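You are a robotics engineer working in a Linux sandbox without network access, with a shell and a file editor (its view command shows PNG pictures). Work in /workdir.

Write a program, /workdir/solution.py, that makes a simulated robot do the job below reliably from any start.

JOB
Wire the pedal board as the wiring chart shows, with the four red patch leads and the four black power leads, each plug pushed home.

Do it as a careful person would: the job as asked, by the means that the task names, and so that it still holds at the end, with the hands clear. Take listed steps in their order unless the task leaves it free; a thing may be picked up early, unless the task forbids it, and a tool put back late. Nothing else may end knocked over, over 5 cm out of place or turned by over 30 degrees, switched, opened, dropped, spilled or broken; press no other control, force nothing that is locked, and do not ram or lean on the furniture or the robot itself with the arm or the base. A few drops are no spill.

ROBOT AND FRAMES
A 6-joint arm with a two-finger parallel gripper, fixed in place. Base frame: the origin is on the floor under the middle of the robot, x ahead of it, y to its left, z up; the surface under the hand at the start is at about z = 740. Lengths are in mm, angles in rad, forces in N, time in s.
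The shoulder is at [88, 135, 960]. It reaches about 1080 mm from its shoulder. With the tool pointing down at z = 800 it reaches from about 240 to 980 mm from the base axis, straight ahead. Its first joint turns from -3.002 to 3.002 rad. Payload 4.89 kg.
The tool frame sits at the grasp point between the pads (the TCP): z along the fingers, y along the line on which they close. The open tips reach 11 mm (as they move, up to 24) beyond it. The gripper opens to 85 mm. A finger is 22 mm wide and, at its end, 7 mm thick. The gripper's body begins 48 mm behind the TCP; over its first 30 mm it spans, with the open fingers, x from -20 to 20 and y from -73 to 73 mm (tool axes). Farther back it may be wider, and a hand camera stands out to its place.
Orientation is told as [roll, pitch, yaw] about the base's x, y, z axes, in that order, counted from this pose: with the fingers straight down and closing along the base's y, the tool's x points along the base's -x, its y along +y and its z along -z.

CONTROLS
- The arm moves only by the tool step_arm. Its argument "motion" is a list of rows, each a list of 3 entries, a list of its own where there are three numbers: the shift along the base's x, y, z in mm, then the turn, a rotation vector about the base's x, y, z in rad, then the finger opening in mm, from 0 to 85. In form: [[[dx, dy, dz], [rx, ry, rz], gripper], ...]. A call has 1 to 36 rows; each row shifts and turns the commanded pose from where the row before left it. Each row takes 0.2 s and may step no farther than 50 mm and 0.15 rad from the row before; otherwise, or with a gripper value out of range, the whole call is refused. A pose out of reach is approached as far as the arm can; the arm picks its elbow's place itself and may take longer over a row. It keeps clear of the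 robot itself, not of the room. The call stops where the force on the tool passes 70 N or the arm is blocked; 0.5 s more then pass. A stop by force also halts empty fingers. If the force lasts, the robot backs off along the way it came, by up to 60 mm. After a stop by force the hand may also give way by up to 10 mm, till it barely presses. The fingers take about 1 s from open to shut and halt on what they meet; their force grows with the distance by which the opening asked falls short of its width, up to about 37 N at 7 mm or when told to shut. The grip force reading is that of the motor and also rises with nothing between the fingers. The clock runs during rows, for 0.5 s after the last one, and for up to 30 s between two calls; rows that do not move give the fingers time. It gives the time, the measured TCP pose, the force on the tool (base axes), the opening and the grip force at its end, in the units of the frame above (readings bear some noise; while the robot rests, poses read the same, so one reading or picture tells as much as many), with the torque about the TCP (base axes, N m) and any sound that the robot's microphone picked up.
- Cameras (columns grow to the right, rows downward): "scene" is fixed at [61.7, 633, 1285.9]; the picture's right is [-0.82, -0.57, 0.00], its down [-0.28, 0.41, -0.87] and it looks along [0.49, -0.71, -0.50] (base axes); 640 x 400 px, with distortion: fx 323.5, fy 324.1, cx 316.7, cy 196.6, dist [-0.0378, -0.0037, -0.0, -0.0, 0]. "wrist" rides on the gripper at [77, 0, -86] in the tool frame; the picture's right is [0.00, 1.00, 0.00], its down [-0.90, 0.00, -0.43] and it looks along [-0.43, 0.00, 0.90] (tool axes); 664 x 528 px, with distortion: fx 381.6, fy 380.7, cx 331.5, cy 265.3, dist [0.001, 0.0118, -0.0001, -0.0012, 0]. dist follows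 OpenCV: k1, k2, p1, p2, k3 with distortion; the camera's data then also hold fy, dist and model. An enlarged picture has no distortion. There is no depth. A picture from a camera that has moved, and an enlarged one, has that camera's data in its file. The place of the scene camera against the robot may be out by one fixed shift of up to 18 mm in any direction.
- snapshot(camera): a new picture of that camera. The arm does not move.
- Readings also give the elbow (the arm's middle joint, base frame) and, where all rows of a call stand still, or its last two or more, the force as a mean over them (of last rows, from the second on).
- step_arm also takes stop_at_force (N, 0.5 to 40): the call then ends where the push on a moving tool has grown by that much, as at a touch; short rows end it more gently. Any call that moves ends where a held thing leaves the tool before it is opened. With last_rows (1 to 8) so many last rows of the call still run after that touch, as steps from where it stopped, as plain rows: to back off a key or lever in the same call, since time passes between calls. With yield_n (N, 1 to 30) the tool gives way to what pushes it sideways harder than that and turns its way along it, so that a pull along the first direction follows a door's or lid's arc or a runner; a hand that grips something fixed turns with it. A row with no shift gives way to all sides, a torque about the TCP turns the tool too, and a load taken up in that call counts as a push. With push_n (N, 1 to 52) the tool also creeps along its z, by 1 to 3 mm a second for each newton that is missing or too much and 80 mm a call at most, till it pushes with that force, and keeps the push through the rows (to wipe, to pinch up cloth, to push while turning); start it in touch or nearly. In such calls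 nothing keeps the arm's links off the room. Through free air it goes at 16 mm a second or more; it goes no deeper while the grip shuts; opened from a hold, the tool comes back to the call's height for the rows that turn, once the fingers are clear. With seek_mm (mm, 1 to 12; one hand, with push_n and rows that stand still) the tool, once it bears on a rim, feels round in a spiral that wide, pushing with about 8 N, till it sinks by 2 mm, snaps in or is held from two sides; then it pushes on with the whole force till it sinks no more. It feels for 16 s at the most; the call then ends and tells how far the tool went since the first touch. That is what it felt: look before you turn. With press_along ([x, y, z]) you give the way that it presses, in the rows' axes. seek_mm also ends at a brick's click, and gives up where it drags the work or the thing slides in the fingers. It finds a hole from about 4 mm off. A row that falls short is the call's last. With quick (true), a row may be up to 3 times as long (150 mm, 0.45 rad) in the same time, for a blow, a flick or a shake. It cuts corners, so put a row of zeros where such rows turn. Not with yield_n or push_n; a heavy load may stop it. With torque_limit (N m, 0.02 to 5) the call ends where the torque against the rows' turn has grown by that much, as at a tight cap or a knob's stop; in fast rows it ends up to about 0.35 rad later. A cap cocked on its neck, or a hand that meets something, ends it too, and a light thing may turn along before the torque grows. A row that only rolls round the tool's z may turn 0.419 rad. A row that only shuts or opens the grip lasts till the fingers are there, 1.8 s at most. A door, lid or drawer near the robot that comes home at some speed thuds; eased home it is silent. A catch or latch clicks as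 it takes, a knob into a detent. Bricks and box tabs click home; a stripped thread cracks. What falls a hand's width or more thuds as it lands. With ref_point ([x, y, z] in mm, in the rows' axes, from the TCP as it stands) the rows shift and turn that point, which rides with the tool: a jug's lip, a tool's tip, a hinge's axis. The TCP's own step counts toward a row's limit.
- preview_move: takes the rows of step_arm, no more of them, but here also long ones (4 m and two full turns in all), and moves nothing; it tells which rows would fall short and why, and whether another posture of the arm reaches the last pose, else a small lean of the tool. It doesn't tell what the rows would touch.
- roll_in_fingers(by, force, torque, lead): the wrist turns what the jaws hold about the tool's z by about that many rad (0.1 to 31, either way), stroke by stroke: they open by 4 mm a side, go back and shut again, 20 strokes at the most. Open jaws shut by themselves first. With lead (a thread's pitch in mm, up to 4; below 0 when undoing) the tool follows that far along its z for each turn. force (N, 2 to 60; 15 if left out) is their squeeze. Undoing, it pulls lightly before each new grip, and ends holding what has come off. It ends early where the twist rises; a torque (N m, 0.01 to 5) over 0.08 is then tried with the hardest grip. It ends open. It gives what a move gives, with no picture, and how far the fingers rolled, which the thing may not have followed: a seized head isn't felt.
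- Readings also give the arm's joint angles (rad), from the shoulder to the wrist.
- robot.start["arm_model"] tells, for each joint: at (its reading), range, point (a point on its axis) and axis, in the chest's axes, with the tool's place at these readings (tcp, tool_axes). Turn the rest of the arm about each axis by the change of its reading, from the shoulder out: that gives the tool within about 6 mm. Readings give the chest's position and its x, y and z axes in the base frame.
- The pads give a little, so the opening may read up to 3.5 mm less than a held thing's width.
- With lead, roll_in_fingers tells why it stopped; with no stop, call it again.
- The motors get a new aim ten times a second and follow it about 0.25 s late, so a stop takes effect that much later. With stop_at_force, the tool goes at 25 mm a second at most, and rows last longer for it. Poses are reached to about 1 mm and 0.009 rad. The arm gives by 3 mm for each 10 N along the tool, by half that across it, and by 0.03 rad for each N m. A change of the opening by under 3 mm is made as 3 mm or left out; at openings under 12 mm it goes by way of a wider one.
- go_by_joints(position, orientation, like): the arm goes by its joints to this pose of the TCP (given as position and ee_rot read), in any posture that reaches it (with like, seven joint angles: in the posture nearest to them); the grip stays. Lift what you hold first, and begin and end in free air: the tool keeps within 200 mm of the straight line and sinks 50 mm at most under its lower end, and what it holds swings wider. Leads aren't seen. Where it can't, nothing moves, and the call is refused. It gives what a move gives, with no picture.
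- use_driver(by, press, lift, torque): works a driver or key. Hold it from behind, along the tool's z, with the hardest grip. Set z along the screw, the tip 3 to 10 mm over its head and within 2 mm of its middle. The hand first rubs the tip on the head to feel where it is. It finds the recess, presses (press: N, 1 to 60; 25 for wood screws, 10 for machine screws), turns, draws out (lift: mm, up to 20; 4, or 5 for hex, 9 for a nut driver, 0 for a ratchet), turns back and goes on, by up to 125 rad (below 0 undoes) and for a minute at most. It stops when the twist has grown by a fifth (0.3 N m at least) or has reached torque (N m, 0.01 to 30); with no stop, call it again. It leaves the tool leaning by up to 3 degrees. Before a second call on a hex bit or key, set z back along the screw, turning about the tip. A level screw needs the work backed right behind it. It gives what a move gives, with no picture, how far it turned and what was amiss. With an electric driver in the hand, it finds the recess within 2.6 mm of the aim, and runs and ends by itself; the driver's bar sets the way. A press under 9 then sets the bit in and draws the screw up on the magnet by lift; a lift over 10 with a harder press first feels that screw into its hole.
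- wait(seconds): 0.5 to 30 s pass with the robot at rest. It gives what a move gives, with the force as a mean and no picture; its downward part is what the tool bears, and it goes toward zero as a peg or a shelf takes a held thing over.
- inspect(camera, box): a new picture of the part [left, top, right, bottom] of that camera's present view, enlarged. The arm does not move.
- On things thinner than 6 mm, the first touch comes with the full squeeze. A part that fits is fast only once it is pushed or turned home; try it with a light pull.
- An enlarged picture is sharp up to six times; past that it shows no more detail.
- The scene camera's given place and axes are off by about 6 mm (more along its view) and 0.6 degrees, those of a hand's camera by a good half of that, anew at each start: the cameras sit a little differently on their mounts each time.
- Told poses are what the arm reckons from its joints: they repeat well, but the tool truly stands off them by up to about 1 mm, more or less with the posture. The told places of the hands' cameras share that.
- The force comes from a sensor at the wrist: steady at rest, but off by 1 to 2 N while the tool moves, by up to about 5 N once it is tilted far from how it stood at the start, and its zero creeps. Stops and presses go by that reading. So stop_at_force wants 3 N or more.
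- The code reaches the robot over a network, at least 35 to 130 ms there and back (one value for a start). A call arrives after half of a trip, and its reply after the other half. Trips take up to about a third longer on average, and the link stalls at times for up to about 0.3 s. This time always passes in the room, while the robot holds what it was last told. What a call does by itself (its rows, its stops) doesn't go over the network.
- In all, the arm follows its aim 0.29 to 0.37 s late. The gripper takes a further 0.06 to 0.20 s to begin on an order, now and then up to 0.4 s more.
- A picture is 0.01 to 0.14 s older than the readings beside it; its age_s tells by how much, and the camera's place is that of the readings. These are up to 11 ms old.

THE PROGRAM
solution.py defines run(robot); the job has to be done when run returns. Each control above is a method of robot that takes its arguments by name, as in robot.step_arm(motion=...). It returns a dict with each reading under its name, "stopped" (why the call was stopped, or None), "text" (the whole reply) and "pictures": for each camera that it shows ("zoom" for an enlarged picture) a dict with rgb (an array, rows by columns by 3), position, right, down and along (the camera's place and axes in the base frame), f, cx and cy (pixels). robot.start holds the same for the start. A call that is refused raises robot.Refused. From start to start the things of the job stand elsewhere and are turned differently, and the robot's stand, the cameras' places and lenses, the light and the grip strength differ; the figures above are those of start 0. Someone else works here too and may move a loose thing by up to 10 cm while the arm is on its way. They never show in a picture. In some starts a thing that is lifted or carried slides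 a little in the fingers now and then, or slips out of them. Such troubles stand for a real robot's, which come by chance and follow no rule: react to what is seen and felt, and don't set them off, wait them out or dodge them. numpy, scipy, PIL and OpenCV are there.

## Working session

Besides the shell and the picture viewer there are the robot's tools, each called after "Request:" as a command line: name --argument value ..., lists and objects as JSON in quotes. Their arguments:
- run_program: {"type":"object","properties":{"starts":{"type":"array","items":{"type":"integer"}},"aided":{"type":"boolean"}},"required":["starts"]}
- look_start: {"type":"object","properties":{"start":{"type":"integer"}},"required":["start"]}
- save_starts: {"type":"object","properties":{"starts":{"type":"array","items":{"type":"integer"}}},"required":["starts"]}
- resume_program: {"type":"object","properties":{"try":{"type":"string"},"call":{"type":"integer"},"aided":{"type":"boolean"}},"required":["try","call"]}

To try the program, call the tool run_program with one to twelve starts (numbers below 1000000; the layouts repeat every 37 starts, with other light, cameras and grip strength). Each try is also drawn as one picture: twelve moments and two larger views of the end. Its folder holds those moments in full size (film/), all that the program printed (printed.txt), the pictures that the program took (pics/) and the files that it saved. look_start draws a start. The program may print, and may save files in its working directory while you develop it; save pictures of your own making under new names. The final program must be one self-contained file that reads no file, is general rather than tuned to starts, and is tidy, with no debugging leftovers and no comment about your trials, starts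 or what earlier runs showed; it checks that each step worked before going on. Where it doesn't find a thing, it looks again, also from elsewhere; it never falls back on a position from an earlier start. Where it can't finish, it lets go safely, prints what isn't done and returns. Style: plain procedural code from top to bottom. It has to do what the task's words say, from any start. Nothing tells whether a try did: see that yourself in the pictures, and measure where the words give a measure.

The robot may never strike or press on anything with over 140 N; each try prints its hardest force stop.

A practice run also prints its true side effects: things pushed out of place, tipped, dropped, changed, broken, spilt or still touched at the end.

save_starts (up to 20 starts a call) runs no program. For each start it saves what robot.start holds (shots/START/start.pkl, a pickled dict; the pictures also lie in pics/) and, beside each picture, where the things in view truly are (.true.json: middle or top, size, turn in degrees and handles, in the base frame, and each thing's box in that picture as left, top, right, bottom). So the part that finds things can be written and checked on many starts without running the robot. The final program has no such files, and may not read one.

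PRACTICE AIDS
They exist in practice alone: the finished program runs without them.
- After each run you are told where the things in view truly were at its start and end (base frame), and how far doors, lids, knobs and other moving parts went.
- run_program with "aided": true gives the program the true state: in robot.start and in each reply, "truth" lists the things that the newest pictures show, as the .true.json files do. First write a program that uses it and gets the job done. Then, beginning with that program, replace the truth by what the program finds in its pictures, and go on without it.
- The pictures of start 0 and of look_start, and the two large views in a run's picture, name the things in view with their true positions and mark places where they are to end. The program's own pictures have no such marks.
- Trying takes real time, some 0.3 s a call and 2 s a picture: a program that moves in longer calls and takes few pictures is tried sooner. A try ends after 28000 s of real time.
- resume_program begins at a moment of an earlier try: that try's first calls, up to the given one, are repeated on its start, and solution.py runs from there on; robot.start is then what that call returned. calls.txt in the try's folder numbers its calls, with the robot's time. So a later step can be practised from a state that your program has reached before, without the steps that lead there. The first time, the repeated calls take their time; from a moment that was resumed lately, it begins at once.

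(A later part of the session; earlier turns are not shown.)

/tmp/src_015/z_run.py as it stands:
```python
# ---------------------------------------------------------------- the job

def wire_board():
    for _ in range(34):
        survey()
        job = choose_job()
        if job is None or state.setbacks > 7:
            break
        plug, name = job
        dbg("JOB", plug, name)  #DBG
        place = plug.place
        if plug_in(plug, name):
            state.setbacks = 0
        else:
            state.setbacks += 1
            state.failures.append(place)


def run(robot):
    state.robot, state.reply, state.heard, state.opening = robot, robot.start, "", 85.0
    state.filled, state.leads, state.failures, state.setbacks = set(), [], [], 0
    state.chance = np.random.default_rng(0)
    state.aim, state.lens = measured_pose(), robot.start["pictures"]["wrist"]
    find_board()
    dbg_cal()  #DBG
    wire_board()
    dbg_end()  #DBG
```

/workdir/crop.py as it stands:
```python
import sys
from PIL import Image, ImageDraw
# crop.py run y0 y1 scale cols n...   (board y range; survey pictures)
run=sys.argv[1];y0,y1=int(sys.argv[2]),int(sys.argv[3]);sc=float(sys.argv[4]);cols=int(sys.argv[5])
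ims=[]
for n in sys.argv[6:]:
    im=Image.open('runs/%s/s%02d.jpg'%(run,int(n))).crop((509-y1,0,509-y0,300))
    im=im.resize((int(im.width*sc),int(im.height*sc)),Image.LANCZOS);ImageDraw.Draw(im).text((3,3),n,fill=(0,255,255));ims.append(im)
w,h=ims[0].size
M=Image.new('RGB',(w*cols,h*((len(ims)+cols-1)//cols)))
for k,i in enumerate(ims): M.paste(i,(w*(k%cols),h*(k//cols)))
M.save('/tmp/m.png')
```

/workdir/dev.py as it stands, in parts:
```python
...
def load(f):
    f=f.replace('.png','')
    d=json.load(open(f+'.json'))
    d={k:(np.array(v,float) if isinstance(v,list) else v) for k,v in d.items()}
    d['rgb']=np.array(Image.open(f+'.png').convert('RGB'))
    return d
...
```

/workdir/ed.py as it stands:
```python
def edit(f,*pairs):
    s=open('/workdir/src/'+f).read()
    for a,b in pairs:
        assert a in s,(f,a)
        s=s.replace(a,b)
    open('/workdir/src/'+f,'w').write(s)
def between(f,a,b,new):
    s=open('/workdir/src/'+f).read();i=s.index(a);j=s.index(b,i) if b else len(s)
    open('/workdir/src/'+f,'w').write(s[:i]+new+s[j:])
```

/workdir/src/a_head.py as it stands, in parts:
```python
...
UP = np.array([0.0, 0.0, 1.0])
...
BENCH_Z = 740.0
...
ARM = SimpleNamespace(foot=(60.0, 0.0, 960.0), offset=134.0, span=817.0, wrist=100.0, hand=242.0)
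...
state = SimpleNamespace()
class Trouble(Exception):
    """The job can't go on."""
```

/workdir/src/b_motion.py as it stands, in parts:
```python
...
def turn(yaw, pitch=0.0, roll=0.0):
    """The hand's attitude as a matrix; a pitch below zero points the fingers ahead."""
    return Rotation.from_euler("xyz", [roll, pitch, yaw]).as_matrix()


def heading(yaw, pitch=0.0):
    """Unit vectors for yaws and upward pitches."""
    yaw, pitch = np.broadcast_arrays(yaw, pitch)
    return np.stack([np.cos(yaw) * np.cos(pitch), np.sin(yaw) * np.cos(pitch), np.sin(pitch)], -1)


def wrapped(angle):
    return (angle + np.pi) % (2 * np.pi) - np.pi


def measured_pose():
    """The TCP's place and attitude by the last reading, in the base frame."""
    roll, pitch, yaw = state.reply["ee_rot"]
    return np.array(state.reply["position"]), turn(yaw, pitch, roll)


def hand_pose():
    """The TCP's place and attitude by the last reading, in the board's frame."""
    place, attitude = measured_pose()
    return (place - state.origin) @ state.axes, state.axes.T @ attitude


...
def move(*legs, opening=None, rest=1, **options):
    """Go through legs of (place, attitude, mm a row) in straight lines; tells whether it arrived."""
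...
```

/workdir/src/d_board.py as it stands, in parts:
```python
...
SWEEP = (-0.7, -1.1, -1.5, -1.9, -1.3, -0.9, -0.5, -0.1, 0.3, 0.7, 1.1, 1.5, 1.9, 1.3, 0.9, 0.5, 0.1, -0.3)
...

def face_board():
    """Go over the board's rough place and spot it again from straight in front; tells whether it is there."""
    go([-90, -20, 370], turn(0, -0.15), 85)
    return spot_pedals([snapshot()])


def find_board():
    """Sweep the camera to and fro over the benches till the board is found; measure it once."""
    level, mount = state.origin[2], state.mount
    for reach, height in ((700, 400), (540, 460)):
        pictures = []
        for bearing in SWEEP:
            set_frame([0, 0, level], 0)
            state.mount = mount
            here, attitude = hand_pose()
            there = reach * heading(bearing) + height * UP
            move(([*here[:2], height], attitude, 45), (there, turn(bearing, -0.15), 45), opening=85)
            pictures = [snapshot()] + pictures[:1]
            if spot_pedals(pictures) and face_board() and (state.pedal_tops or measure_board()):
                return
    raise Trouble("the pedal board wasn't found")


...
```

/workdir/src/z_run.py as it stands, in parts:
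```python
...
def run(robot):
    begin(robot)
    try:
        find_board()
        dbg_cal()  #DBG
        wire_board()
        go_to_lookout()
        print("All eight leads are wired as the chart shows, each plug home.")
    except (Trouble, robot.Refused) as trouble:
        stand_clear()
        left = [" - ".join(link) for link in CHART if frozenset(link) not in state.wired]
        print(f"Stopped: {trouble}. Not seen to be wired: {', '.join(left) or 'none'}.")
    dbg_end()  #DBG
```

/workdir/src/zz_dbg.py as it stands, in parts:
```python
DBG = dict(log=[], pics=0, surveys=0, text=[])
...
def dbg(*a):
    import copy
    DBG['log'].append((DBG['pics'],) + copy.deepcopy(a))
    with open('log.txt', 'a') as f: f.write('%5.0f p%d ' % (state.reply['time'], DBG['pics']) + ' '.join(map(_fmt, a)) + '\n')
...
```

Request:
save_starts --starts '[370,371,372,373,374,375,376,377,378,379,380,381,382,383,384,385,392,393,394,395]'

```text
shots/370: start.pkl, pics/000_scene.true.json, pics/000_wrist.true.json
shots/371: start.pkl, pics/000_scene.true.json, pics/000_wrist.true.json
shots/372: start.pkl, pics/000_scene.true.json, pics/000_wrist.true.json
shots/373: start.pkl, pics/000_scene.true.json, pics/000_wrist.true.json
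shots/374: start.pkl, pics/000_scene.true.json, pics/000_wrist.true.json
shots/375: start.pkl, pics/000_scene.true.json, pics/000_wrist.true.json
shots/376: start.pkl, pics/000_scene.true.json, pics/000_wrist.true.json
shots/377: start.pkl, pics/000_scene.true.json, pics/000_wrist.true.json
shots/378: start.pkl, pics/000_scene.true.json, pics/000_wrist.true.json
shots/379: start.pkl, pics/000_scene.true.json, pics/000_wrist.true.json
shots/380: start.pkl, pics/000_scene.true.json, pics/000_wrist.true.json
shots/381: start.pkl, pics/000_scene.true.json, pics/000_wrist.true.json
shots/382: start.pkl, pics/000_scene.true.json, pics/000_wrist.true.json
shots/383: start.pkl, pics/000_scene.true.json, pics/000_wrist.true.json
shots/384: start.pkl, pics/000_scene.true.json, pics/000_wrist.true.json
shots/385: start.pkl, pics/000_scene.true.json, pics/000_wrist.true.json
shots/392: start.pkl, pics/000_scene.true.json, pics/000_wrist.true.json
shots/393: start.pkl, pics/000_scene.true.json, pics/000_wrist.true.json
shots/394: start.pkl, pics/000_scene.true.json, pics/000_wrist.true.json
shots/395: start.pkl, pics/000_scene.true.json, pics/000_wrist.true.json
```

```bash
cd /workdir && cat > postures.py <<'E'
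import glob,pickle,numpy as np,sys
n=0
for f in sorted(glob.glob('shots/*/start.pkl'),key=lambda f:(int(f.split('/')[1])%37,int(f.split('/')[1]))):
    s=int(f.split('/')[1]);d=pickle.load(open(f,'rb'));n+=1
    j=d['joint angles']
    if len(sys.argv)>1 and s>=int(sys.argv[1]) or abs(j[5]-1.57)>.3 or j[1]>1 or j[1]<-1: print(s%37,s,np.round(d['position']),np.round(d['ee_rot'],2),np.round(j,2),np.round(d['elbow']))
print(n,list(d))
E
python postures.py 95; python -c "
import pickle;print(pickle.load(open('/workdir/shots/95/start.pkl','rb'))['arm_model'])"
```

```text
0 370 [ 380. -500. 1097.] [0. 0. 0.] [-1.23  0.21  0.    1.46  1.66  1.57 -1.23] [  96.  -81. 1376.]
1 371 [ 507. -240. 1038.] [-0.  0.  0.] [-0.76  0.03  0.    1.81  1.84  1.57 -0.76] [  73.   -3. 1385.]
2 372 [ 204. -492. 1054.] [0. 0. 0.] [-1.55  0.03  0.    1.77  1.8   1.57 -1.55] [  67.  -13. 1385.]
3 373 [ 225. -518. 1055.] [0. 0. 0.] [-1.51  0.1   0.    1.69  1.79  1.57 -1.51] [  70.  -43. 1383.]
4 374 [ 158. -475. 1094.] [0. 0. 0.] [-1.65 -0.05  0.    1.75  1.69  1.57 -1.65] [  69.   22. 1384.]
5 375 [ 246. -434. 1062.] [-0.  0.  0.] [-1.45 -0.07  0.    1.85  1.78  1.57 -1.45] [  63.   31. 1384.]
6 376 [  91. -595. 1035.] [0. 0. 0.] [-1.75  0.24  0.    1.58  1.82  1.57 -1.75] [  49. -100. 1373.]
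7 377 [ 254. -453. 1070.] [0. 0. 0.] [-1.44 -0.02  0.    1.78  1.76  1.57 -1.44] [  66.   12. 1385.]
8 378 [ 183. -464. 1054.] [0. 0. 0.] [-1.6  -0.05  0.    1.85  1.8   1.57 -1.59] [  68.   21. 1384.]
9 379 [ 186. -491. 1061.] [0. 0. 0.] [-1.59  0.01  0.    1.77  1.78  1.57 -1.59] [  67.   -6. 1385.]
10 380 [ 560.  -14. 1076.] [0. 0. 0.] [-0.3  -0.01  0.    1.75  1.74  1.57 -0.3 ] [  58.    8. 1385.]
11 381 [ 457. -183. 1064.] [0. 0. 0.] [-0.74 -0.16  0.    1.92  1.76  1.57 -0.74] [  14.   52. 1379.]
12 382 [ 153. -430. 1007.] [0. 0. 0.] [-1.67 -0.12  0.    2.04  1.92  1.57 -1.67] [  72.   49. 1382.]
13 383 [ 557.  -64. 1085.] [0. 0. 0.] [-0.4  -0.01  0.    1.73  1.72  1.57 -0.4 ] [  58.    8. 1385.]
14 384 [ 378. -480. 1113.] [ 0. -0.  0.] [-1.22  0.16  0.    1.47  1.63  1.57 -1.22] [  90.  -62. 1379.]
15 385 [ 349. -467. 1080.] [0. 0. 0.] [-1.26  0.11  0.    1.62  1.72  1.57 -1.26] [  80.  -41. 1383.]
20 131 [ 382. -201. 1075.] [ 0.  0. -0.] [-0.92 -0.32  0.    2.01  1.69  1.57 -0.92] [ -16.  111. 1363.]
20 168 [ 342. -359. 1079.] [0. 0. 0.] [-1.2  -0.12  0.    1.85  1.73  1.57 -1.2 ] [  48.   50. 1382.]
20 205 [ 259. -563. 1086.] [ 0.  0. -0.] [-1.46  0.22  0.    1.47  1.69  1.57 -1.45] [  78.  -91. 1375.]
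20 242 [ 169. -577. 1110.] [-0.  0.  0.] [-1.61  0.19  0.    1.45  1.64  1.57 -1.61] [  63.  -80. 1377.]
20 279 [ 346. -296. 1083.] [0. 0. 0.] [-1.13 -0.24  0.    1.93  1.7   1.57 -1.13] [  24.   93. 1373.]
21 95 [-137. -363. 1115.] [0. 0. 0.] [ 1.4  -1.54  0.    1.38 -0.17  1.57  1.4 ] [ -18. -418.  971.]
21 132 [-166. -351. 1116.] [-0.  0.  0.] [ 1.33 -1.54  0.    1.36 -0.18  1.57  1.33] [ -50. -410.  972.]
21 169 [ 392. -315. 1043.] [-0. -0.  0.] [-1.06 -0.1   0.    1.92  1.83  1.57 -1.06] [  45.   41. 1383.]
21 206 [-129. -366. 1116.] [0. 0. 0.] [ 1.42 -1.54  0.    1.38 -0.17  1.57  1.42] [  -9. -419.  971.]
21 243 [ 273. -371. 1016.] [0. 0. 0.] [-1.37 -0.16  0.    2.04  1.89  1.57 -1.37] [  53.   66. 1380.]
21 280 [-167. -350. 1115.] [ 0.  0. -0.] [ 1.32 -1.54  0.    1.36 -0.18  1.57  1.32] [ -51. -410.  972.]
21 317 [ 314. -463. 1046.] [0. 0. 0.] [-1.33  0.07  0.    1.74  1.82  1.57 -1.33] [  74.  -28. 1384.]
21 354 [-252. -733. 1114.] [0. 0. 0.] [-2.14  0.81  0.    0.49  1.3   1.57 -2.14] [-101. -263. 1252.]
21 391 [-130. -765. 1050.] [-0.  0.  0.] [-1.98  0.74  0.    0.79  1.53  1.57 -1.99] [ -48. -264. 1275.]
21 428 [-206. -748. 1115.] [0. 0. 0.] [-2.08  0.8   0.    0.52  1.31  1.57 -2.08] [ -83. -268. 1257.]
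22 392 [ 314. -296. 1110.] [0. 0. 0.] [-1.21 -0.3   0.    1.9   1.61  1.57 -1.21] [  22.  120. 1366.]
23 393 [ 500. -173. 1049.] [-0. -0.  0.] [-0.66 -0.07  0.    1.88  1.82  1.57 -0.66] [  42.   23. 1384.]
24 394 [ 562.  -94. 1022.] [0. 0. 0.] [-0.45  0.05  0.    1.84  1.88  1.57 -0.45] [  81.   -2. 1385.]
25 395 [ 428. -376. 1068.] [0. 0. 0.] [-1.05  0.05  0.    1.71  1.76  1.57 -1.05] [  78.  -17. 1384.]
26 137 [ 560.   87. 1092.] [0. 0. 0.] [-0.1   0.    0.    1.7   1.7   1.57 -0.09] [  61.    7. 1385.]
26 174 [ 414. -187. 1030.] [-0.  0.  0.] [-0.83 -0.24  0.    2.07  1.83  1.57 -0.83] [  -3.   79. 1373.]
26 211 [ 140. -534. 1031.] [ 0.  0. -0.] [-1.67  0.11  0.    1.74  1.85  1.57 -1.67] [  62.  -47. 1382.]
26 248 [ 143. -494. 1052.] [0. 0. 0.] [-1.68  0.    0.    1.8   1.8   1.57 -1.67] [  67.   -2. 1385.]
26 285 [ 478. -299. 1054.] [ 0. -0. -0.] [-0.89  0.03  0.    1.77  1.8   1.57 -0.88] [  74.   -6. 1385.]
60 ['stopped', 'text', 'time', 'position', 'ee_rot', 'ft_force', 'torque', 'width', 'grip_force', 'joint angles', 'elbow', 'chest position', 'chest axes', 'pictures', 'arm_model']
{'at': [1.40307, -1.54514, 0.0, 1.37497, -0.16947, 1.57115, 1.40342], 'range': [[-2.96706, 2.96706], [-1.65806, 1.95477], [0.0, 0.0], [0.03491, 2.86234], [-1.15192, 4.76475], [-2.96706, 2.96706], [-3.05433, 3.05433]], 'point': [[60.0, 0.0, 0.0], [-76.1, 23.0, 0.0], [-76.1, 23.0, 0.0], [-17.8, -417.7, 10.9], [-28.9, -483.2, 397.2], [-154.1, -462.0, 397.2], [-137.4, -363.3, 297.3]], 'axis': [[0.0, 0.0, 1.0], [-0.986, 0.167, 0.0], [0.0, 0.0, 0.0], [-0.986, 0.167, 0.0], [0.986, -0.167, 0.0], [-0.167, -0.986, -0.0009], [0.0005, 0.0008, -1.0]], 'slides': [False, False, False, False, False, False, False], 'tcp': [-137.3, -363.2, 155.2], 'tool_axes': [[-1.0, 0.0003, -0.0005], [0.0003, 1.0,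 0.0008], [0.0005, 0.0008, -1.0]]}
```

```bash
cd /workdir && cat > solution.py <<'E'
import numpy as np
def run(robot):
    print(robot.start['joint angles'])
    for z in (1140,1250,1350):
      for r in (550,400):
        for b in (-0.7,0,0.5,1.0,1.4):
            try:
                rep=robot.go_by_joints(position=[60+r*np.cos(b),r*np.sin(b),z],orientation=[0,0,b],like=[b-.3,-0.1,0,1.6,1.5,1.57,-.3])
                print(z,r,b,rep['text']);
                if abs(rep['joint angles'][0]-b)<1: return
            except robot.Refused as e: print(z,r,b,'REFUSED',str(e)[:200])
E
```

```text
(no output)
```

Request:
run_program --starts '[95]'

```text
start 95: the program ran to its end; ended at 4 s after 4 calls; force stops 0; side effects: none; picture: runs/038_start95/film.png
truly, at the start (base frame, mm): red patch lead middle [-25.0, -773.0, 743.0]; red patch plug middle [24.0, -865.0, 747.0], turned -141.0 degrees; red patch plug middle [56.0, -838.0, 747.0], turned -141.0 degrees; black power lead middle [62.0, -747.0, 742.0]; black power plug middle [121.0, -826.0, 746.0], turned -131.0 degrees; black power plug middle [149.0, -794.0, 746.0], turned -131.0 degrees; black power lead middle [114.0, -684.0, 742.0]; black power plug middle [168.0, -768.0, 746.0], turned -135.0 degrees; black power plug middle [198.0, -738.0, 746.0], turned -135.0 degrees; red patch lead middle [137.0, -620.0, 743.0]; red patch plug middle [204.0, -699.0, 747.0], turned -128.0 degrees; red patch plug middle [230.0, -666.0, 747.0], turned -128.0 degrees; black power lead middle [218.0, -529.0, 742.0]; red patch lead middle [280.0, -497.0, 743.0]; red patch plug middle [339.0, -582.0, 747.0], turned -133.0 degrees; red patch plug middle [368.0, -552.0, 747.0], turned -133.0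 degrees
truly, at the end (base frame, mm): red patch plug middle [204.0, -699.0, 747.0], turned -128.0 degrees; red patch plug middle [230.0, -666.0, 747.0], turned -128.0 degrees; black power lead middle [218.0, -529.0, 742.0]; red patch lead middle [280.0, -497.0, 743.0]; red patch plug middle [339.0, -582.0, 747.0], turned -133.0 degrees; red patch plug middle [368.0, -552.0, 747.0], turned -133.0 degrees; black power lead middle [346.0, -453.0, 742.0]; black power plug middle [400.0, -536.0, 746.0], turned -135.0 degrees; red patch lead middle [423.0, -338.0, 743.0]; red patch plug middle [434.0, -441.0, 747.0], turned -163.0 degrees; red patch plug middle [474.0, -429.0, 747.0], turned -163.0 degrees
[1.403, -1.545, 0.0, 1.375, -0.169, 1.571, 1.403]
1140 550 -0.7 REFUSED it found no way there; nothing moved
1140 550 0 REFUSED it found no way there; nothing moved
1140 550 0.5 REFUSED it found no way there; nothing moved
1140 550 1.0 time: 3.7
position: [357.9, 462.9, 1139.9]
ee_rot: [0.0, 0.002, 0.998]
ft_force: [-0.1, 0.0, 0.3]
torque: [0.01, -0.01, 0.0]
width: 85.2
grip_force: 0.2
joint angles: [0.752, 0.099, 0.0, 1.473, 1.571, 1.571, -0.246]
elbow: [86.0, 34.0, 1383.0]
chest position: [0.1, 0.1, 960.1]
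chest axes: [[1.0, 0.0001, 0.0], [-0.0001, 1.0, 0.0], [0.0, 0.0, 1.0]]
```

```bash
cd /workdir && python - <<'E'
from ed import *
edit('d_board.py',
('''def face_board():''','''def faces_forward():
    """Whether the arm is in its working posture: shoulder turned to the hand, elbow up, wrist outward."""
    joints, (x, y, _) = state.reply["joint angles"], measured_pose()[0] - ARM.foot
    return abs(wrapped(np.arctan2(y, x) - joints[0])) < np.pi / 2 and joints[5] > 0


def take_working_posture():
    """If the arm stands bent over backward, bring it round to any place where it gets into its working posture."""
    for height, reach, bearing in itertools.product((400, 550), (600, 450), sorted(SWEEP, key=abs)):
        if faces_forward():
            return
        try:
            state.reply = state.robot.go_by_joints(
                position=(reach * heading(bearing) + (BENCH_Z + height) * UP).tolist(), orientation=[0, 0, bearing],
                like=[bearing - 0.3, 0, 0, np.pi / 2, np.pi / 2, np.pi / 2, -0.3])
        except state.robot.Refused:
            continue
        state.aim = measured_pose()
        dbg("NOTE", "POSTURE", height, reach, bearing)  #DBG
    raise Trouble("the arm doesn't get into its working posture")


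def swing_to(bearing, reach, height):
    """Swing the hand round the robot's base, looking down and outward; the frame has to be under that base."""
    x, y, _ = hand_pose()[0]
    start = np.arctan2(y, x)
    arc = np.linspace((start, min(np.hypot(x, y), reach)), (bearing, reach), int(abs(bearing - start) / 0.7) + 2)
    move(*[(radius * heading(angle) + height * UP, turn(angle, -0.15), 45) for angle, radius in arc], opening=85)


def face_board():'''),
('''            here, attitude = hand_pose()
            there = reach * heading(bearing) + height * UP
            move(([*here[:2], height], attitude, 45), (there, turn(bearing, -0.15), 45), opening=85)
''','''            swing_to(bearing, reach, height)
'''))
edit('z_run.py',("        find_board()\n","        take_working_posture()\n        find_board()\n"))
E
python crop.py 035_start98 -200 200 1.3 3 14 15 16 17 19 23; cp /tmp/m.png /tmp/m1.png;  python crop.py 035_start99 -350 50 1.3 3 17 20 22 29 34 40; grep -v ' seat \| board ' runs/035_start98/log.txt | sed -n '/SURVEY 15 /,/SURVEY 19 /p' | cut -c1-150
```

```text
  732 p62 SURVEY 15 8 (3 3 3 3 17 17 19 11) .
  732 p62 JOB <red [ -51.2 -162.1    7. ] y-1.01 p0.00 > CHORUS IN
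  739 p64 close <red [ -51.2 -162.1    7. ] y-1.01 p0.00 > <red [ -51.3 -160.9    7.2] y-0.98 p-0.05 > 0.68
  739 p64 crowded -0.28
  746 p64 down 0.00 [-9.97 14.99  0.  ] [ 0.13 -0.23  0.4 ] [-0.38  0.52  0.5 ] False
  751 p64 grip 13.60 27.20 [-3.53  0.27  0.29]
  762 p64 carried 58.62 False 13.60 [ 0.  -2.1 -0.5] stopped in row 4: the force on the tool changed by as much as was asked; the commanded pose now l
  783 p66 SURVEY 16 8 (3 3 3 17 15 22 16 10) .
  783 p66 JOB <red [ -89.9 -120.7    7. ] y-1.26 p0.00 > CHORUS IN
  783 p66 aside <red [ -89.9 -120.7    7. ] y-1.26 p0.00 > [-111.34   -2.66    3.3 ] 2.50 0.00 <red [-179.9 -102.7    7. ] y-1.26 p0.00 >
  791 p66 down 0.00 [0. 0. 0.] [ 0.   -0.44  0.02] [-1.01 -0.25  0.8 ] False
  793 p66 grip 3.50 27.60 [-1.23 -0.49  0.62]
  806 p66 NOTE CAUGHT
  806 p66 caught [-136.2     2.67  108.32] [ 5.14 -3.44 -0.4 ]
  811 p66 NOTE CAUGHT
  811 p66 caught [-122.92    1.95  127.62] [ 3.06 -3.05 -4.  ]
  817 p66 NOTE CAUGHT
  817 p66 caught [-135.64   14.66  112.32] [ 6.92 -6.23 -6.  ]
  822 p66 NOTE CAUGHT
  822 p66 caught [-137.1    -7.89  121.12] [ 2.77 -2.83 -3.2 ]
  827 p66 NOTE CAUGHT
  827 p66 caught [-120.89   13.17  124.92] [ 1.18 -2.56 -1.5 ]
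  834 p66 NOTE CAUGHT
  834 p66 caught [-149.06    7.98  109.82] [ 4.82 -4.03 -4.5 ]
  844 p68 SURVEY 17 8 (3 3 3 9 17 21 16 10) .
  844 p68 JOB <red [-77.3 -81.1   7. ] y-0.58 p0.00 > CHORUS IN
  850 p70 close <red [-77.3 -81.1   7. ] y-0.58 p0.00 > <red [-76.2 -81.9   6.8] y-0.55 p-0.03 > 0.52
  850 p70 crowded 11.39
  850 p70 aside <red [-76.2 -81.9   6.8] y-0.55 p-0.03 > [-144.08  -14.31    5.06] 2.50 0.00 <red [-156.2 -111.9    7. ] y-0.55 p0.00 >
  858 p70 down 0.00 [0. 0. 0.] [ 0.38 -0.08 -0.18] [-0.61 -0.27  0.9 ] False
  860 p70 grip 3.50 27.70 [-0.71 -0.09  0.55]
  872 p70 NOTE CAUGHT
  872 p70 caught [-182.98  -30.07   80.62] [ 6.71 -2.02 -3.2 ]
  881 p72 SURVEY 18 8 (3 3 3 6 16 22 15 11) .
  881 p72 JOB <red [-101.7  -93.5    7. ] y-0.78 p0.00 > CHORUS IN
  888 p74 close <red [-101.7  -93.5    7. ] y-0.78 p0.00 > <red [-102.4  -91.6    5.8] y-0.74 p-0.05 > 0.56
  888 p74 crowded 6.42
  888 p74 aside <red [-102.4  -91.6    5.8] y-0.74 p-0.05 > [-152.2    -0.96    4.26] 2.50 0.00 <red [-182.4  -91.6    7. ] y-0.74 p0.00 >
  896 p74 down 0.00 [0. 0. 0.] [ 0.41 -0.04  4.62] [-0.99  0.15  1.7 ] True
  908 p76 SURVEY 19 8 (3 3 3 6 16 21 14 10) .
```

View /tmp/m1.png

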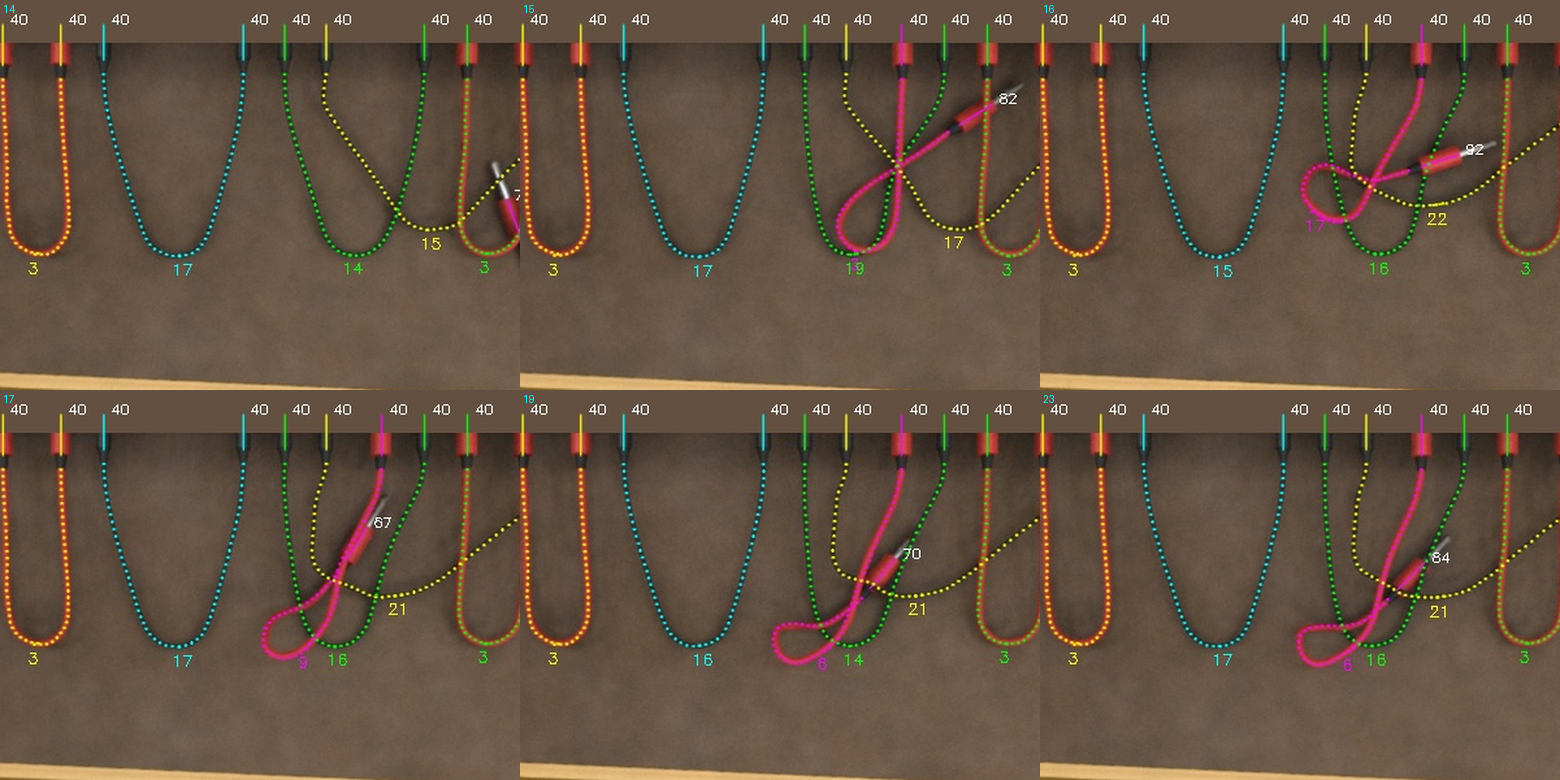

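View /tmp/m.png

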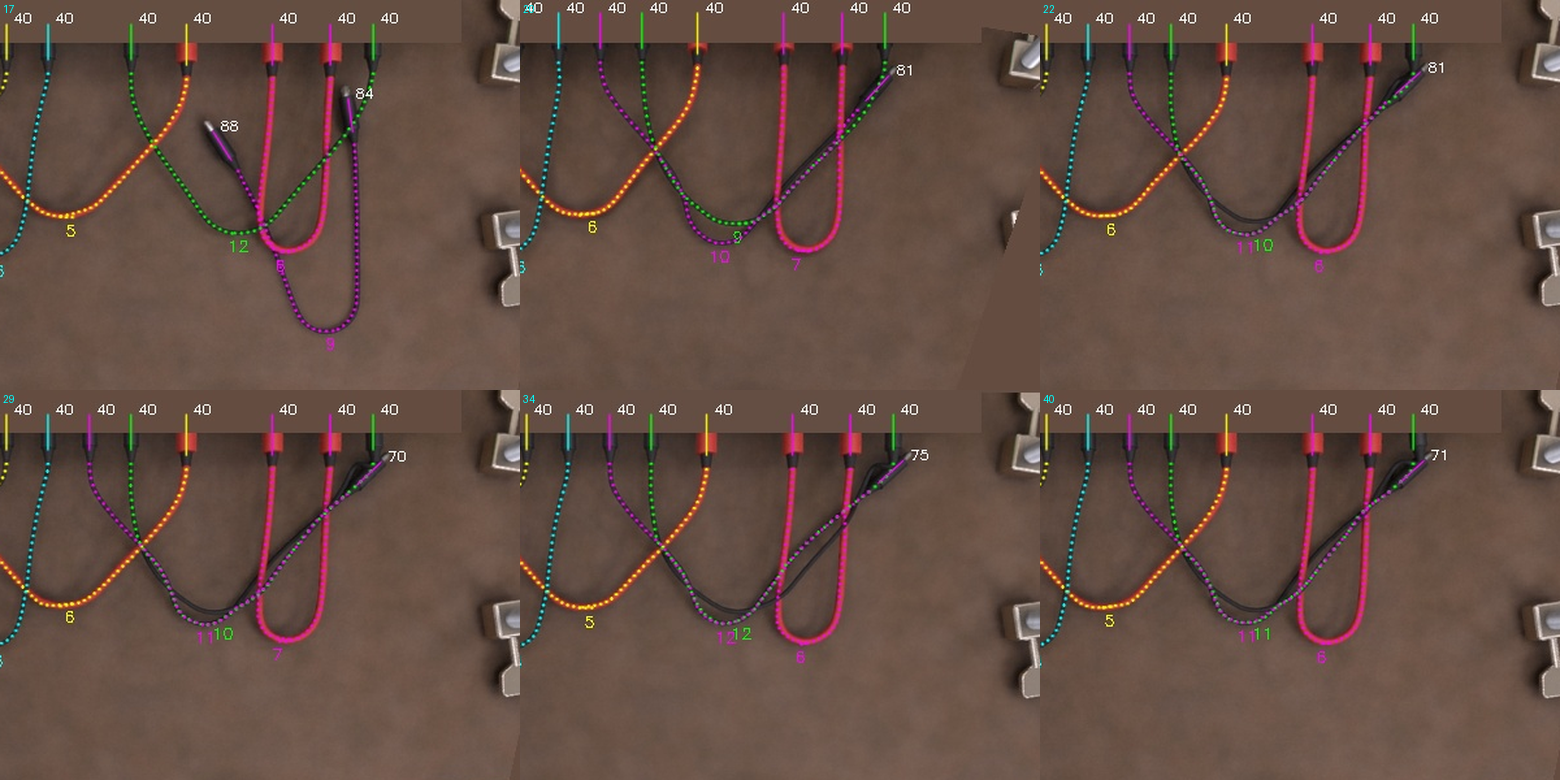

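```bash
cd /workdir && python crop.py 035_start96 -200 340 0.97 3 12 13 14 16 17 20 23 32 50; grep -v ' seat \| board ' runs/035_start112/log.txt | sed -n '/SURVEY 5 /,/SURVEY 6 /p;/SURVEY 14 /,/SURVEY 15 /p' | cut -c1-170;  grep -v ' seat \| board ' runs/035_start116/log.txt | sed -n '/SURVEY 42 /,/SURVEY 44 /p' | cut -c1-170
```

```text
  187 p18 SURVEY 5 8 (3 24 3 4 14 12 9 9) .
  187 p18 JOB <black [-23.  241.9   5.8] y0.33 p0.00 > SUPPLY 4
  194 p20 close <black [-23.  241.9   5.8] y0.33 p0.00 > <black [-24.6 242.2   6.6] y0.33 p-0.01 > 0.64
  194 p20 crowded 0.35
  200 p20 down 0.00 [-6.8  19.87 15.08] [-0.24  0.42  0.07] [0.4  0.11 0.6 ] False
  205 p20 down2 [0.45 0.47 0.36] [-0.49 -0.41  1.5 ] False
  207 p20 grip 11.30 31.40 [ 0.09 -0.82  1.13]
  222 p20 carried 0.00 True 0.00 [-0.09 -0.6   1.  ] None
  232 p22 SURVEY 6 7 (3 6 3 3 18 9 13) .
  433 p46 SURVEY 14 8 (3 3 3 3 25 12 9 10) .
  433 p46 JOB <black [ -5.3 -89.8   5.8] y0.66 p0.00 > PHASE 9V
  440 p48 close <black [ -5.3 -89.8   5.8] y0.66 p0.00 > <black [ -5.4 -88.8   6.5] y0.66 p-0.01 > 0.56
  440 p48 crowded -26.21
  447 p48 down 0.00 [0. 0. 0.] [ 0.04 -0.3  -0.05] [ 0.02 -0.7   1.  ] False
  448 p48 grip 10.80 32.10 [ 0.06 -0.77  0.98]
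  455 p48 carried 11.50 True 10.80 [0.59 0.21 0.7 ] None
  456 p48 before [-13.36  -0.02   0.1 ] [-0.5   0.19  0.8 ] False
  460 p48 push PHASE 9V [ 6.25 -0.03 -0.5 ] [-0.56  0.21  0.59] (-0.01 -0.09 -0.01)  False
  462 p48 push PHASE 9V [7.14 0.32 0.2 ] [ 0.13 -0.3   0.2 ] (0.07 -0.01 0.03)  False
  464 p48 push PHASE 9V [7.83 0.52 0.6 ] [-0.17  0.02  0.68] (0.06 -0.03 0.02)  False
  466 p48 push PHASE 9V [ 8.22  0.31 -1.  ] [-0.19 -0.55  0.52] (0.10 -0.04 0.04)  False
  468 p48 push PHASE 9V [10.42  0.15  0.9 ] [-0.2  -1.2   0.46] (0.22 -0.07 0.08)  False
  470 p48 pressed [16.02  0.04 -0.6 ] [-0.29 -0.76  0.61] 
  483 p50 SURVEY 15 8 (3 3 3 3 25 12 9 12) .
 1286 p140 SURVEY 42 8 (5 8 5 5 36 24 13 16) .
 1286 p140 JOB <red [-184.6    6.9    7. ] y0.58 p0.00 > PHASE IN
 1292 p142 close <red [-184.6    6.9    7. ] y0.58 p0.00 > <red [-184.8    7.5    7. ] y0.56 p-0.09 > 0.71
 1292 p142 crowded -0.08
 1299 p142 down 0.00 [21.98 13.88  0.  ] [0.09 0.6  0.52] [-0.2  0.4 -0.8] False
 1304 p142 grip 13.70 26.70 [-0.11  0.8  -0.97]
 1317 p142 carried 0.00 True 13.70 [-0.89  1.01 -1.8 ] None
 1318 p142 before [-34.67   0.23  -0.31] [-0.99  0.71 -0.9 ] False
 1325 p142 push PHASE IN [ 3.63 -0.31  0.09] [-10.84   1.03  -0.59] (-0.08 -0.03 0.01)  False
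 1328 p142 push PHASE IN [ 4.13 -0.01  0.1 ] [-10.59   1.36  -1.8 ] (-0.06 0.08 0.01)  False
 1330 p142 push PHASE IN [3.83 0.1  0.2 ] [-12.8    2.73  -2.  ] (-0.08 -0.10 0.04)  False
 1332 p142 push PHASE IN [ 4.53  0.19 -1.  ] [-13.52   3.35  -0.87] (-0.14 0.23 0.01)  False
 1335 p142 push PHASE IN [ 4.93 -0.    0.5 ] [-15.42   3.43  -0.72] (-0.08 0.11 0.04)  False
 1336 p142 pressed [4.93 0.   0.  ] [-16.14   3.94   0.5 ] 
 1349 p144 SURVEY 43 8 (5 8 5 4 36 22 13 17) .
 1364 p160 NOTE GAP PHASE IN 1.8
 1370 p160 down 0.00 [0. 0. 0.] [0.29 0.35 0.  ] [-0.99  0.81 -0.7 ] False
 1371 p160 grip 14.10 27.00 [-0.9   0.33 -0.82]
 1373 p160 pressed [ 1.95 -0.23  0.  ] [-12.35   2.81   1.19] snapsnap
 1384 p160 NOTE GAP SUPPLY 2 1.0
 1388 p160 down 0.00 [0. 0. 0.] [0.08 0.22 0.32] [-0.69  0.51 -0.9 ] False
 1390 p160 grip 11.50 26.70 [-0.77  0.51 -0.86]
 1392 p160 pressed [ 1.   -0.21 -0.1 ] [-16.59   1.87   1.69] snap
 1402 p160 NOTE GAP SUPPLY 4 1.5
 1406 p160 down 0.00 [0. 0. 0.] [0.77 0.03 0.22] [-0.69  0.91 -0.8 ] False
 1408 p160 grip 11.10 26.20 [-0.63  0.78 -0.67]
 1410 p160 pressed [ 1.2  -0.02 -0.4 ] [-13.36   1.46   1.7 ] snap
 1422 p162 SURVEY 44 8 (5 7 5 4 35 23 13 16) .
```

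View /tmp/m.png

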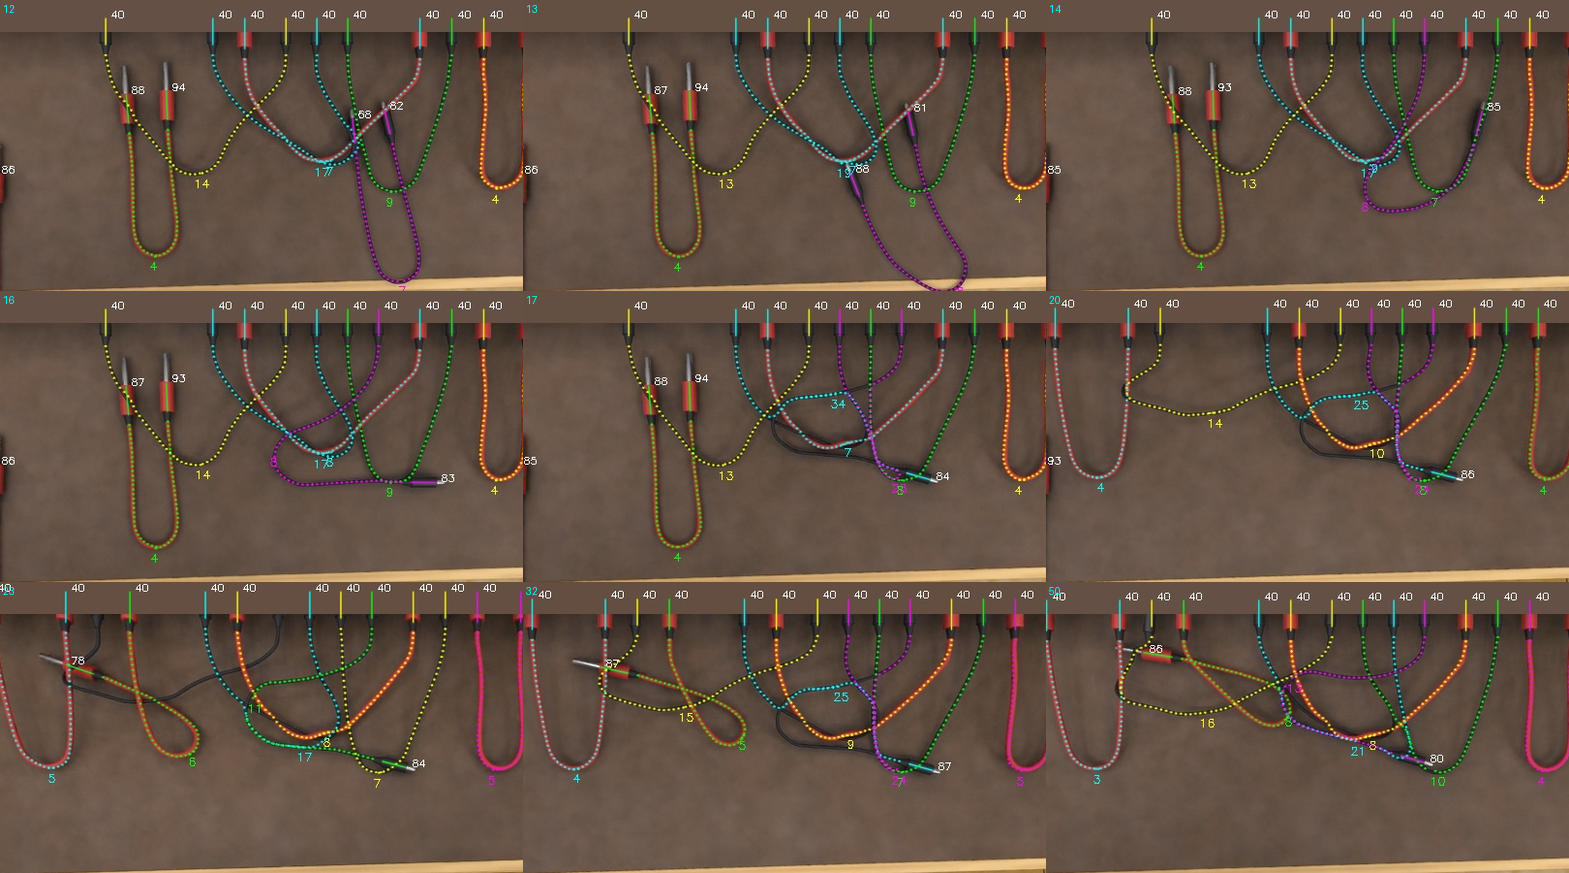

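```bash
cd /workdir && cat build.sh && ./build.sh && wc -l solution.py src/* && cat src/d_board.py
```

```text
#!/bin/bash
cd /workdir
if [ "$1" = final ]; then cat src/[a-z]_*.py | grep -v '#DBG' | python -c "import sys;print(sys.stdin.read().rstrip())" > solution.py; else cat src/[a-z]_*.py src/zz_dbg.py > solution.py; fi
python -c "import ast;ast.parse(open('solution.py').read())"; wc -l solution.py; date
1400 solution.py
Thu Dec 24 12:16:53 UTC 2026
  1400 solution.py
    57 src/a_head.py
   103 src/b_motion.py
    64 src/c_camera.py
   168 src/d_board.py
   246 src/e_survey.py
   124 src/f_close.py
   157 src/g_room.py
    86 src/h_plan.py
   267 src/i_hand.py
    80 src/z_run.py
    48 src/zz_dbg.py
  2800 total
# ---------------------------------------------------------------- finding the board

SWEEP = (-0.7, -1.1, -1.5, -1.9, -1.3, -0.9, -0.5, -0.1, 0.3, 0.7, 1.1, 1.5, 1.9, 1.3, 0.9, 0.5, 0.1, -0.3)


def set_frame(origin, yaw):
    state.origin, state.axes = np.array(origin, float), turn(yaw)


def board_yaw():
    return np.arctan2(state.axes[1, 0], state.axes[0, 0])


def shift_frame(shift, yaw):
    set_frame(state.origin + state.axes[:, :2] @ shift, board_yaw() + yaw)


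def spot_pedals(pictures):
    """Set the board's frame roughly from its blue, orange and green pedals, if the pictures show them."""
    cell, found = 4.0, ([], [], [])
    for picture in pictures:
        xs, ys = (np.arange(middle - 700, middle + 700, cell) for middle in camera_pose(picture)[0][:2])
        view = flat_view(picture, xs, ys, PEDAL_HEIGHT)
        hue, saturation, value = cv2.split(cv2.cvtColor(view / 255, cv2.COLOR_RGB2HSV))
        for places, (low, high, least) in zip(found, ((200, 245, 0.45), (14, 40, 0.68), (95, 170, 0.35))):
            mask = (hue > low) & (hue < high) & (saturation > least) & (value > 0.12)
            mask = ndimage.binary_opening(ndimage.binary_fill_holes(mask), iterations=2)
            _, _, sizes, middles = cv2.connectedComponentsWithStats(mask.astype(np.uint8))
            places += [middle[::-1] * cell + [xs[0], ys[0]] for size, middle in zip(sizes, middles)
                       if 3000 < size[cv2.CC_STAT_AREA] * cell ** 2 < 14000]
    for blue, orange, green in itertools.product(*found):
        left = (blue - green) / np.linalg.norm(blue - green)
        if max(np.linalg.norm(blue - orange - 232 * left), np.linalg.norm(orange - green - 104 * left)) < 22:
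            ahead = np.array([left[1], -left[0]])
            shift_frame((blue + orange) / 2 - 45 * ahead, np.arctan2(ahead[1], ahead[0]))
            return True
    return False


def socket_place(name):
    return np.array([0.0, SOCKETS[name][1], SOCKET_HEIGHT])


def shape_for(name):
    return SHAPES[SOCKETS[name][0]]


def see_socket(picture, name, reach):
    """Where an empty socket shows on the board's front, within reach of its expected place, or None."""
    cell = 0.25
    steps = np.arange(-reach - 10, reach + 10.01, cell)
    points = socket_place(name) + np.stack(np.meshgrid([0], steps, steps, indexing="ij"), -1)[0]
    face = sample(picture["rgb"].max(2), project(picture, points))
    radius = np.hypot(*np.meshgrid(*[np.arange(-10, 10.01, cell)] * 2))
    if SOCKETS[name][0] == "red":
        pattern, mask = soft_step((radius - 3.5) / 0.4), radius < 6.5
    else:
        pattern = soft_step((radius - 7.5) / 0.4) + 0.6 * np.exp(-((radius - 3.3) / 0.5) ** 2)
        mask = radius < 9.5
    likeness, shift = best_match(face, pattern, np.float32(mask))
    return socket_place(name) + np.r_[0, shift * cell] if likeness > 0.87 else None


def fit_board(pictures, reach):
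    """Fit the board's frame and the camera's mount to the sockets seen; tells whether they agree."""
    sightings = []
    for picture in pictures:
        seen = {name: see_socket(picture, name, reach) for name in SOCKETS}
        names = [name for name in SOCKETS if seen[name] is not None]
        if len(names) >= 3:
            sightings.append((picture, np.array([socket_place(name) for name in names]),
                              project(picture, np.array([seen[name] for name in names]))))
    if len(sightings) < 0.7 * len(pictures):
        return False

    def misfit(values):
        set_frame(values[:3], values[3])
        state.mount = values[4:].copy()
        errors = [(project(picture, points) - pixels).ravel() for picture, points, pixels in sightings]
        return np.concatenate(errors + [values[4:7] / 30, values[7:] * 20])

    guess = np.r_[state.origin, board_yaw(), state.mount]
    best = least_squares(misfit, guess, loss="soft_l1", f_scale=0.4, x_scale="jac").x
    return np.median(np.abs(misfit(best)[:-6])) < 0.6


def measure_board():
    """Look at the sockets from several sides; tells whether board and camera are now known exactly."""
    views = [(0, 0, -0.35, 0), (200, 0, -0.35, 0), (30, 0.5, -0.35, 0), (0, 0, -0.35, -0.4),
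             (0, 0, -0.7, 0), (0, 0, -0.35, 0.4), (-30, -0.5, -0.35, 0), (-170, 0, -0.35, 0), (0, 0, 0, 0)]
    pictures = []
    for along, yaw, pitch, roll in views:
        go([-60, along, 115 if pitch else 85], turn(yaw, pitch, roll), 85)
        pictures.append(snapshot())
        if len(pictures) == 1 and not fit_board(pictures, 14):
            return False
    return fit_board(pictures, 8) and fit_board(pictures, 3)


def faces_forward():
    """Whether the arm is in its working posture: shoulder turned to the hand, elbow up, wrist outward."""
    joints, (x, y, _) = state.reply["joint angles"], measured_pose()[0] - ARM.foot
    return abs(wrapped(np.arctan2(y, x) - joints[0])) < np.pi / 2 and joints[5] > 0


def take_working_posture():
    """If the arm stands bent over backward, bring it round to any place where it gets into its working posture."""
    for height, reach, bearing in itertools.product((400, 550), (600, 450), sorted(SWEEP, key=abs)):
        if faces_forward():
            return
        try:
            state.reply = state.robot.go_by_joints(
                position=(reach * heading(bearing) + (BENCH_Z + height) * UP).tolist(), orientation=[0, 0, bearing],
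                like=[bearing - 0.3, 0, 0, np.pi / 2, np.pi / 2, np.pi / 2, -0.3])
        except state.robot.Refused:
            continue
        state.aim = measured_pose()
        dbg("NOTE", "POSTURE", height, reach, bearing)  #DBG
    raise Trouble("the arm doesn't get into its working posture")


def swing_to(bearing, reach, height):
    """Swing the hand round the robot's base, looking down and outward; the frame has to be under that base."""
    x, y, _ = hand_pose()[0]
    start = np.arctan2(y, x)
    arc = np.linspace((start, min(np.hypot(x, y), reach)), (bearing, reach), int(abs(bearing - start) / 0.7) + 2)
    move(*[(radius * heading(angle) + height * UP, turn(angle, -0.15), 45) for angle, radius in arc], opening=85)


def face_board():
    """Go over the board's rough place and spot it again from straight in front; tells whether it is there."""
    go([-90, -20, 370], turn(0, -0.15), 85)
    return spot_pedals([snapshot()])


def find_board():
    """Sweep the camera to and fro over the benches till the board is found; measure it once."""
    level, mount = state.origin[2], state.mount
    for reach, height in ((700, 400), (540, 460)):
        pictures = []
        for bearing in SWEEP:
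            set_frame([0, 0, level], 0)
            state.mount = mount
            swing_to(bearing, reach, height)
            pictures = [snapshot()] + pictures[:1]
            if spot_pedals(pictures) and face_board() and (state.pedal_tops or measure_board()):
                return
    raise Trouble("the pedal board wasn't found")


def follow_board(picture):
    """Keep the frame on the board, by how the outer pedals' tops showed at first; tells whether it has moved."""
    margin = 120
    tops = [flat_view(picture, np.arange(2.0 - margin, 95 + margin), np.arange(y - 42.0 - margin, y + 42 + margin),
                      PEDAL_HEIGHT) for y in (-220, 220)]
    state.pedal_tops = state.pedal_tops or [top[margin:-margin, margin:-margin] for top in tops]
    likeness, (right, left) = zip(*map(best_match, tops, state.pedal_tops))
    dbg("board", likeness, right, left)  #DBG
    if min(likeness) > 0.6 and abs(right[1] - left[1]) < 15:
        if np.abs([right, left]).max() < 1.0:
            return False
        shift_frame((right + left) / 2, (right[0] - left[0]) / 440)
    else:
        find_board()
    dbg("NOTE", "BOARDMOVED")  #DBG
    return True
```

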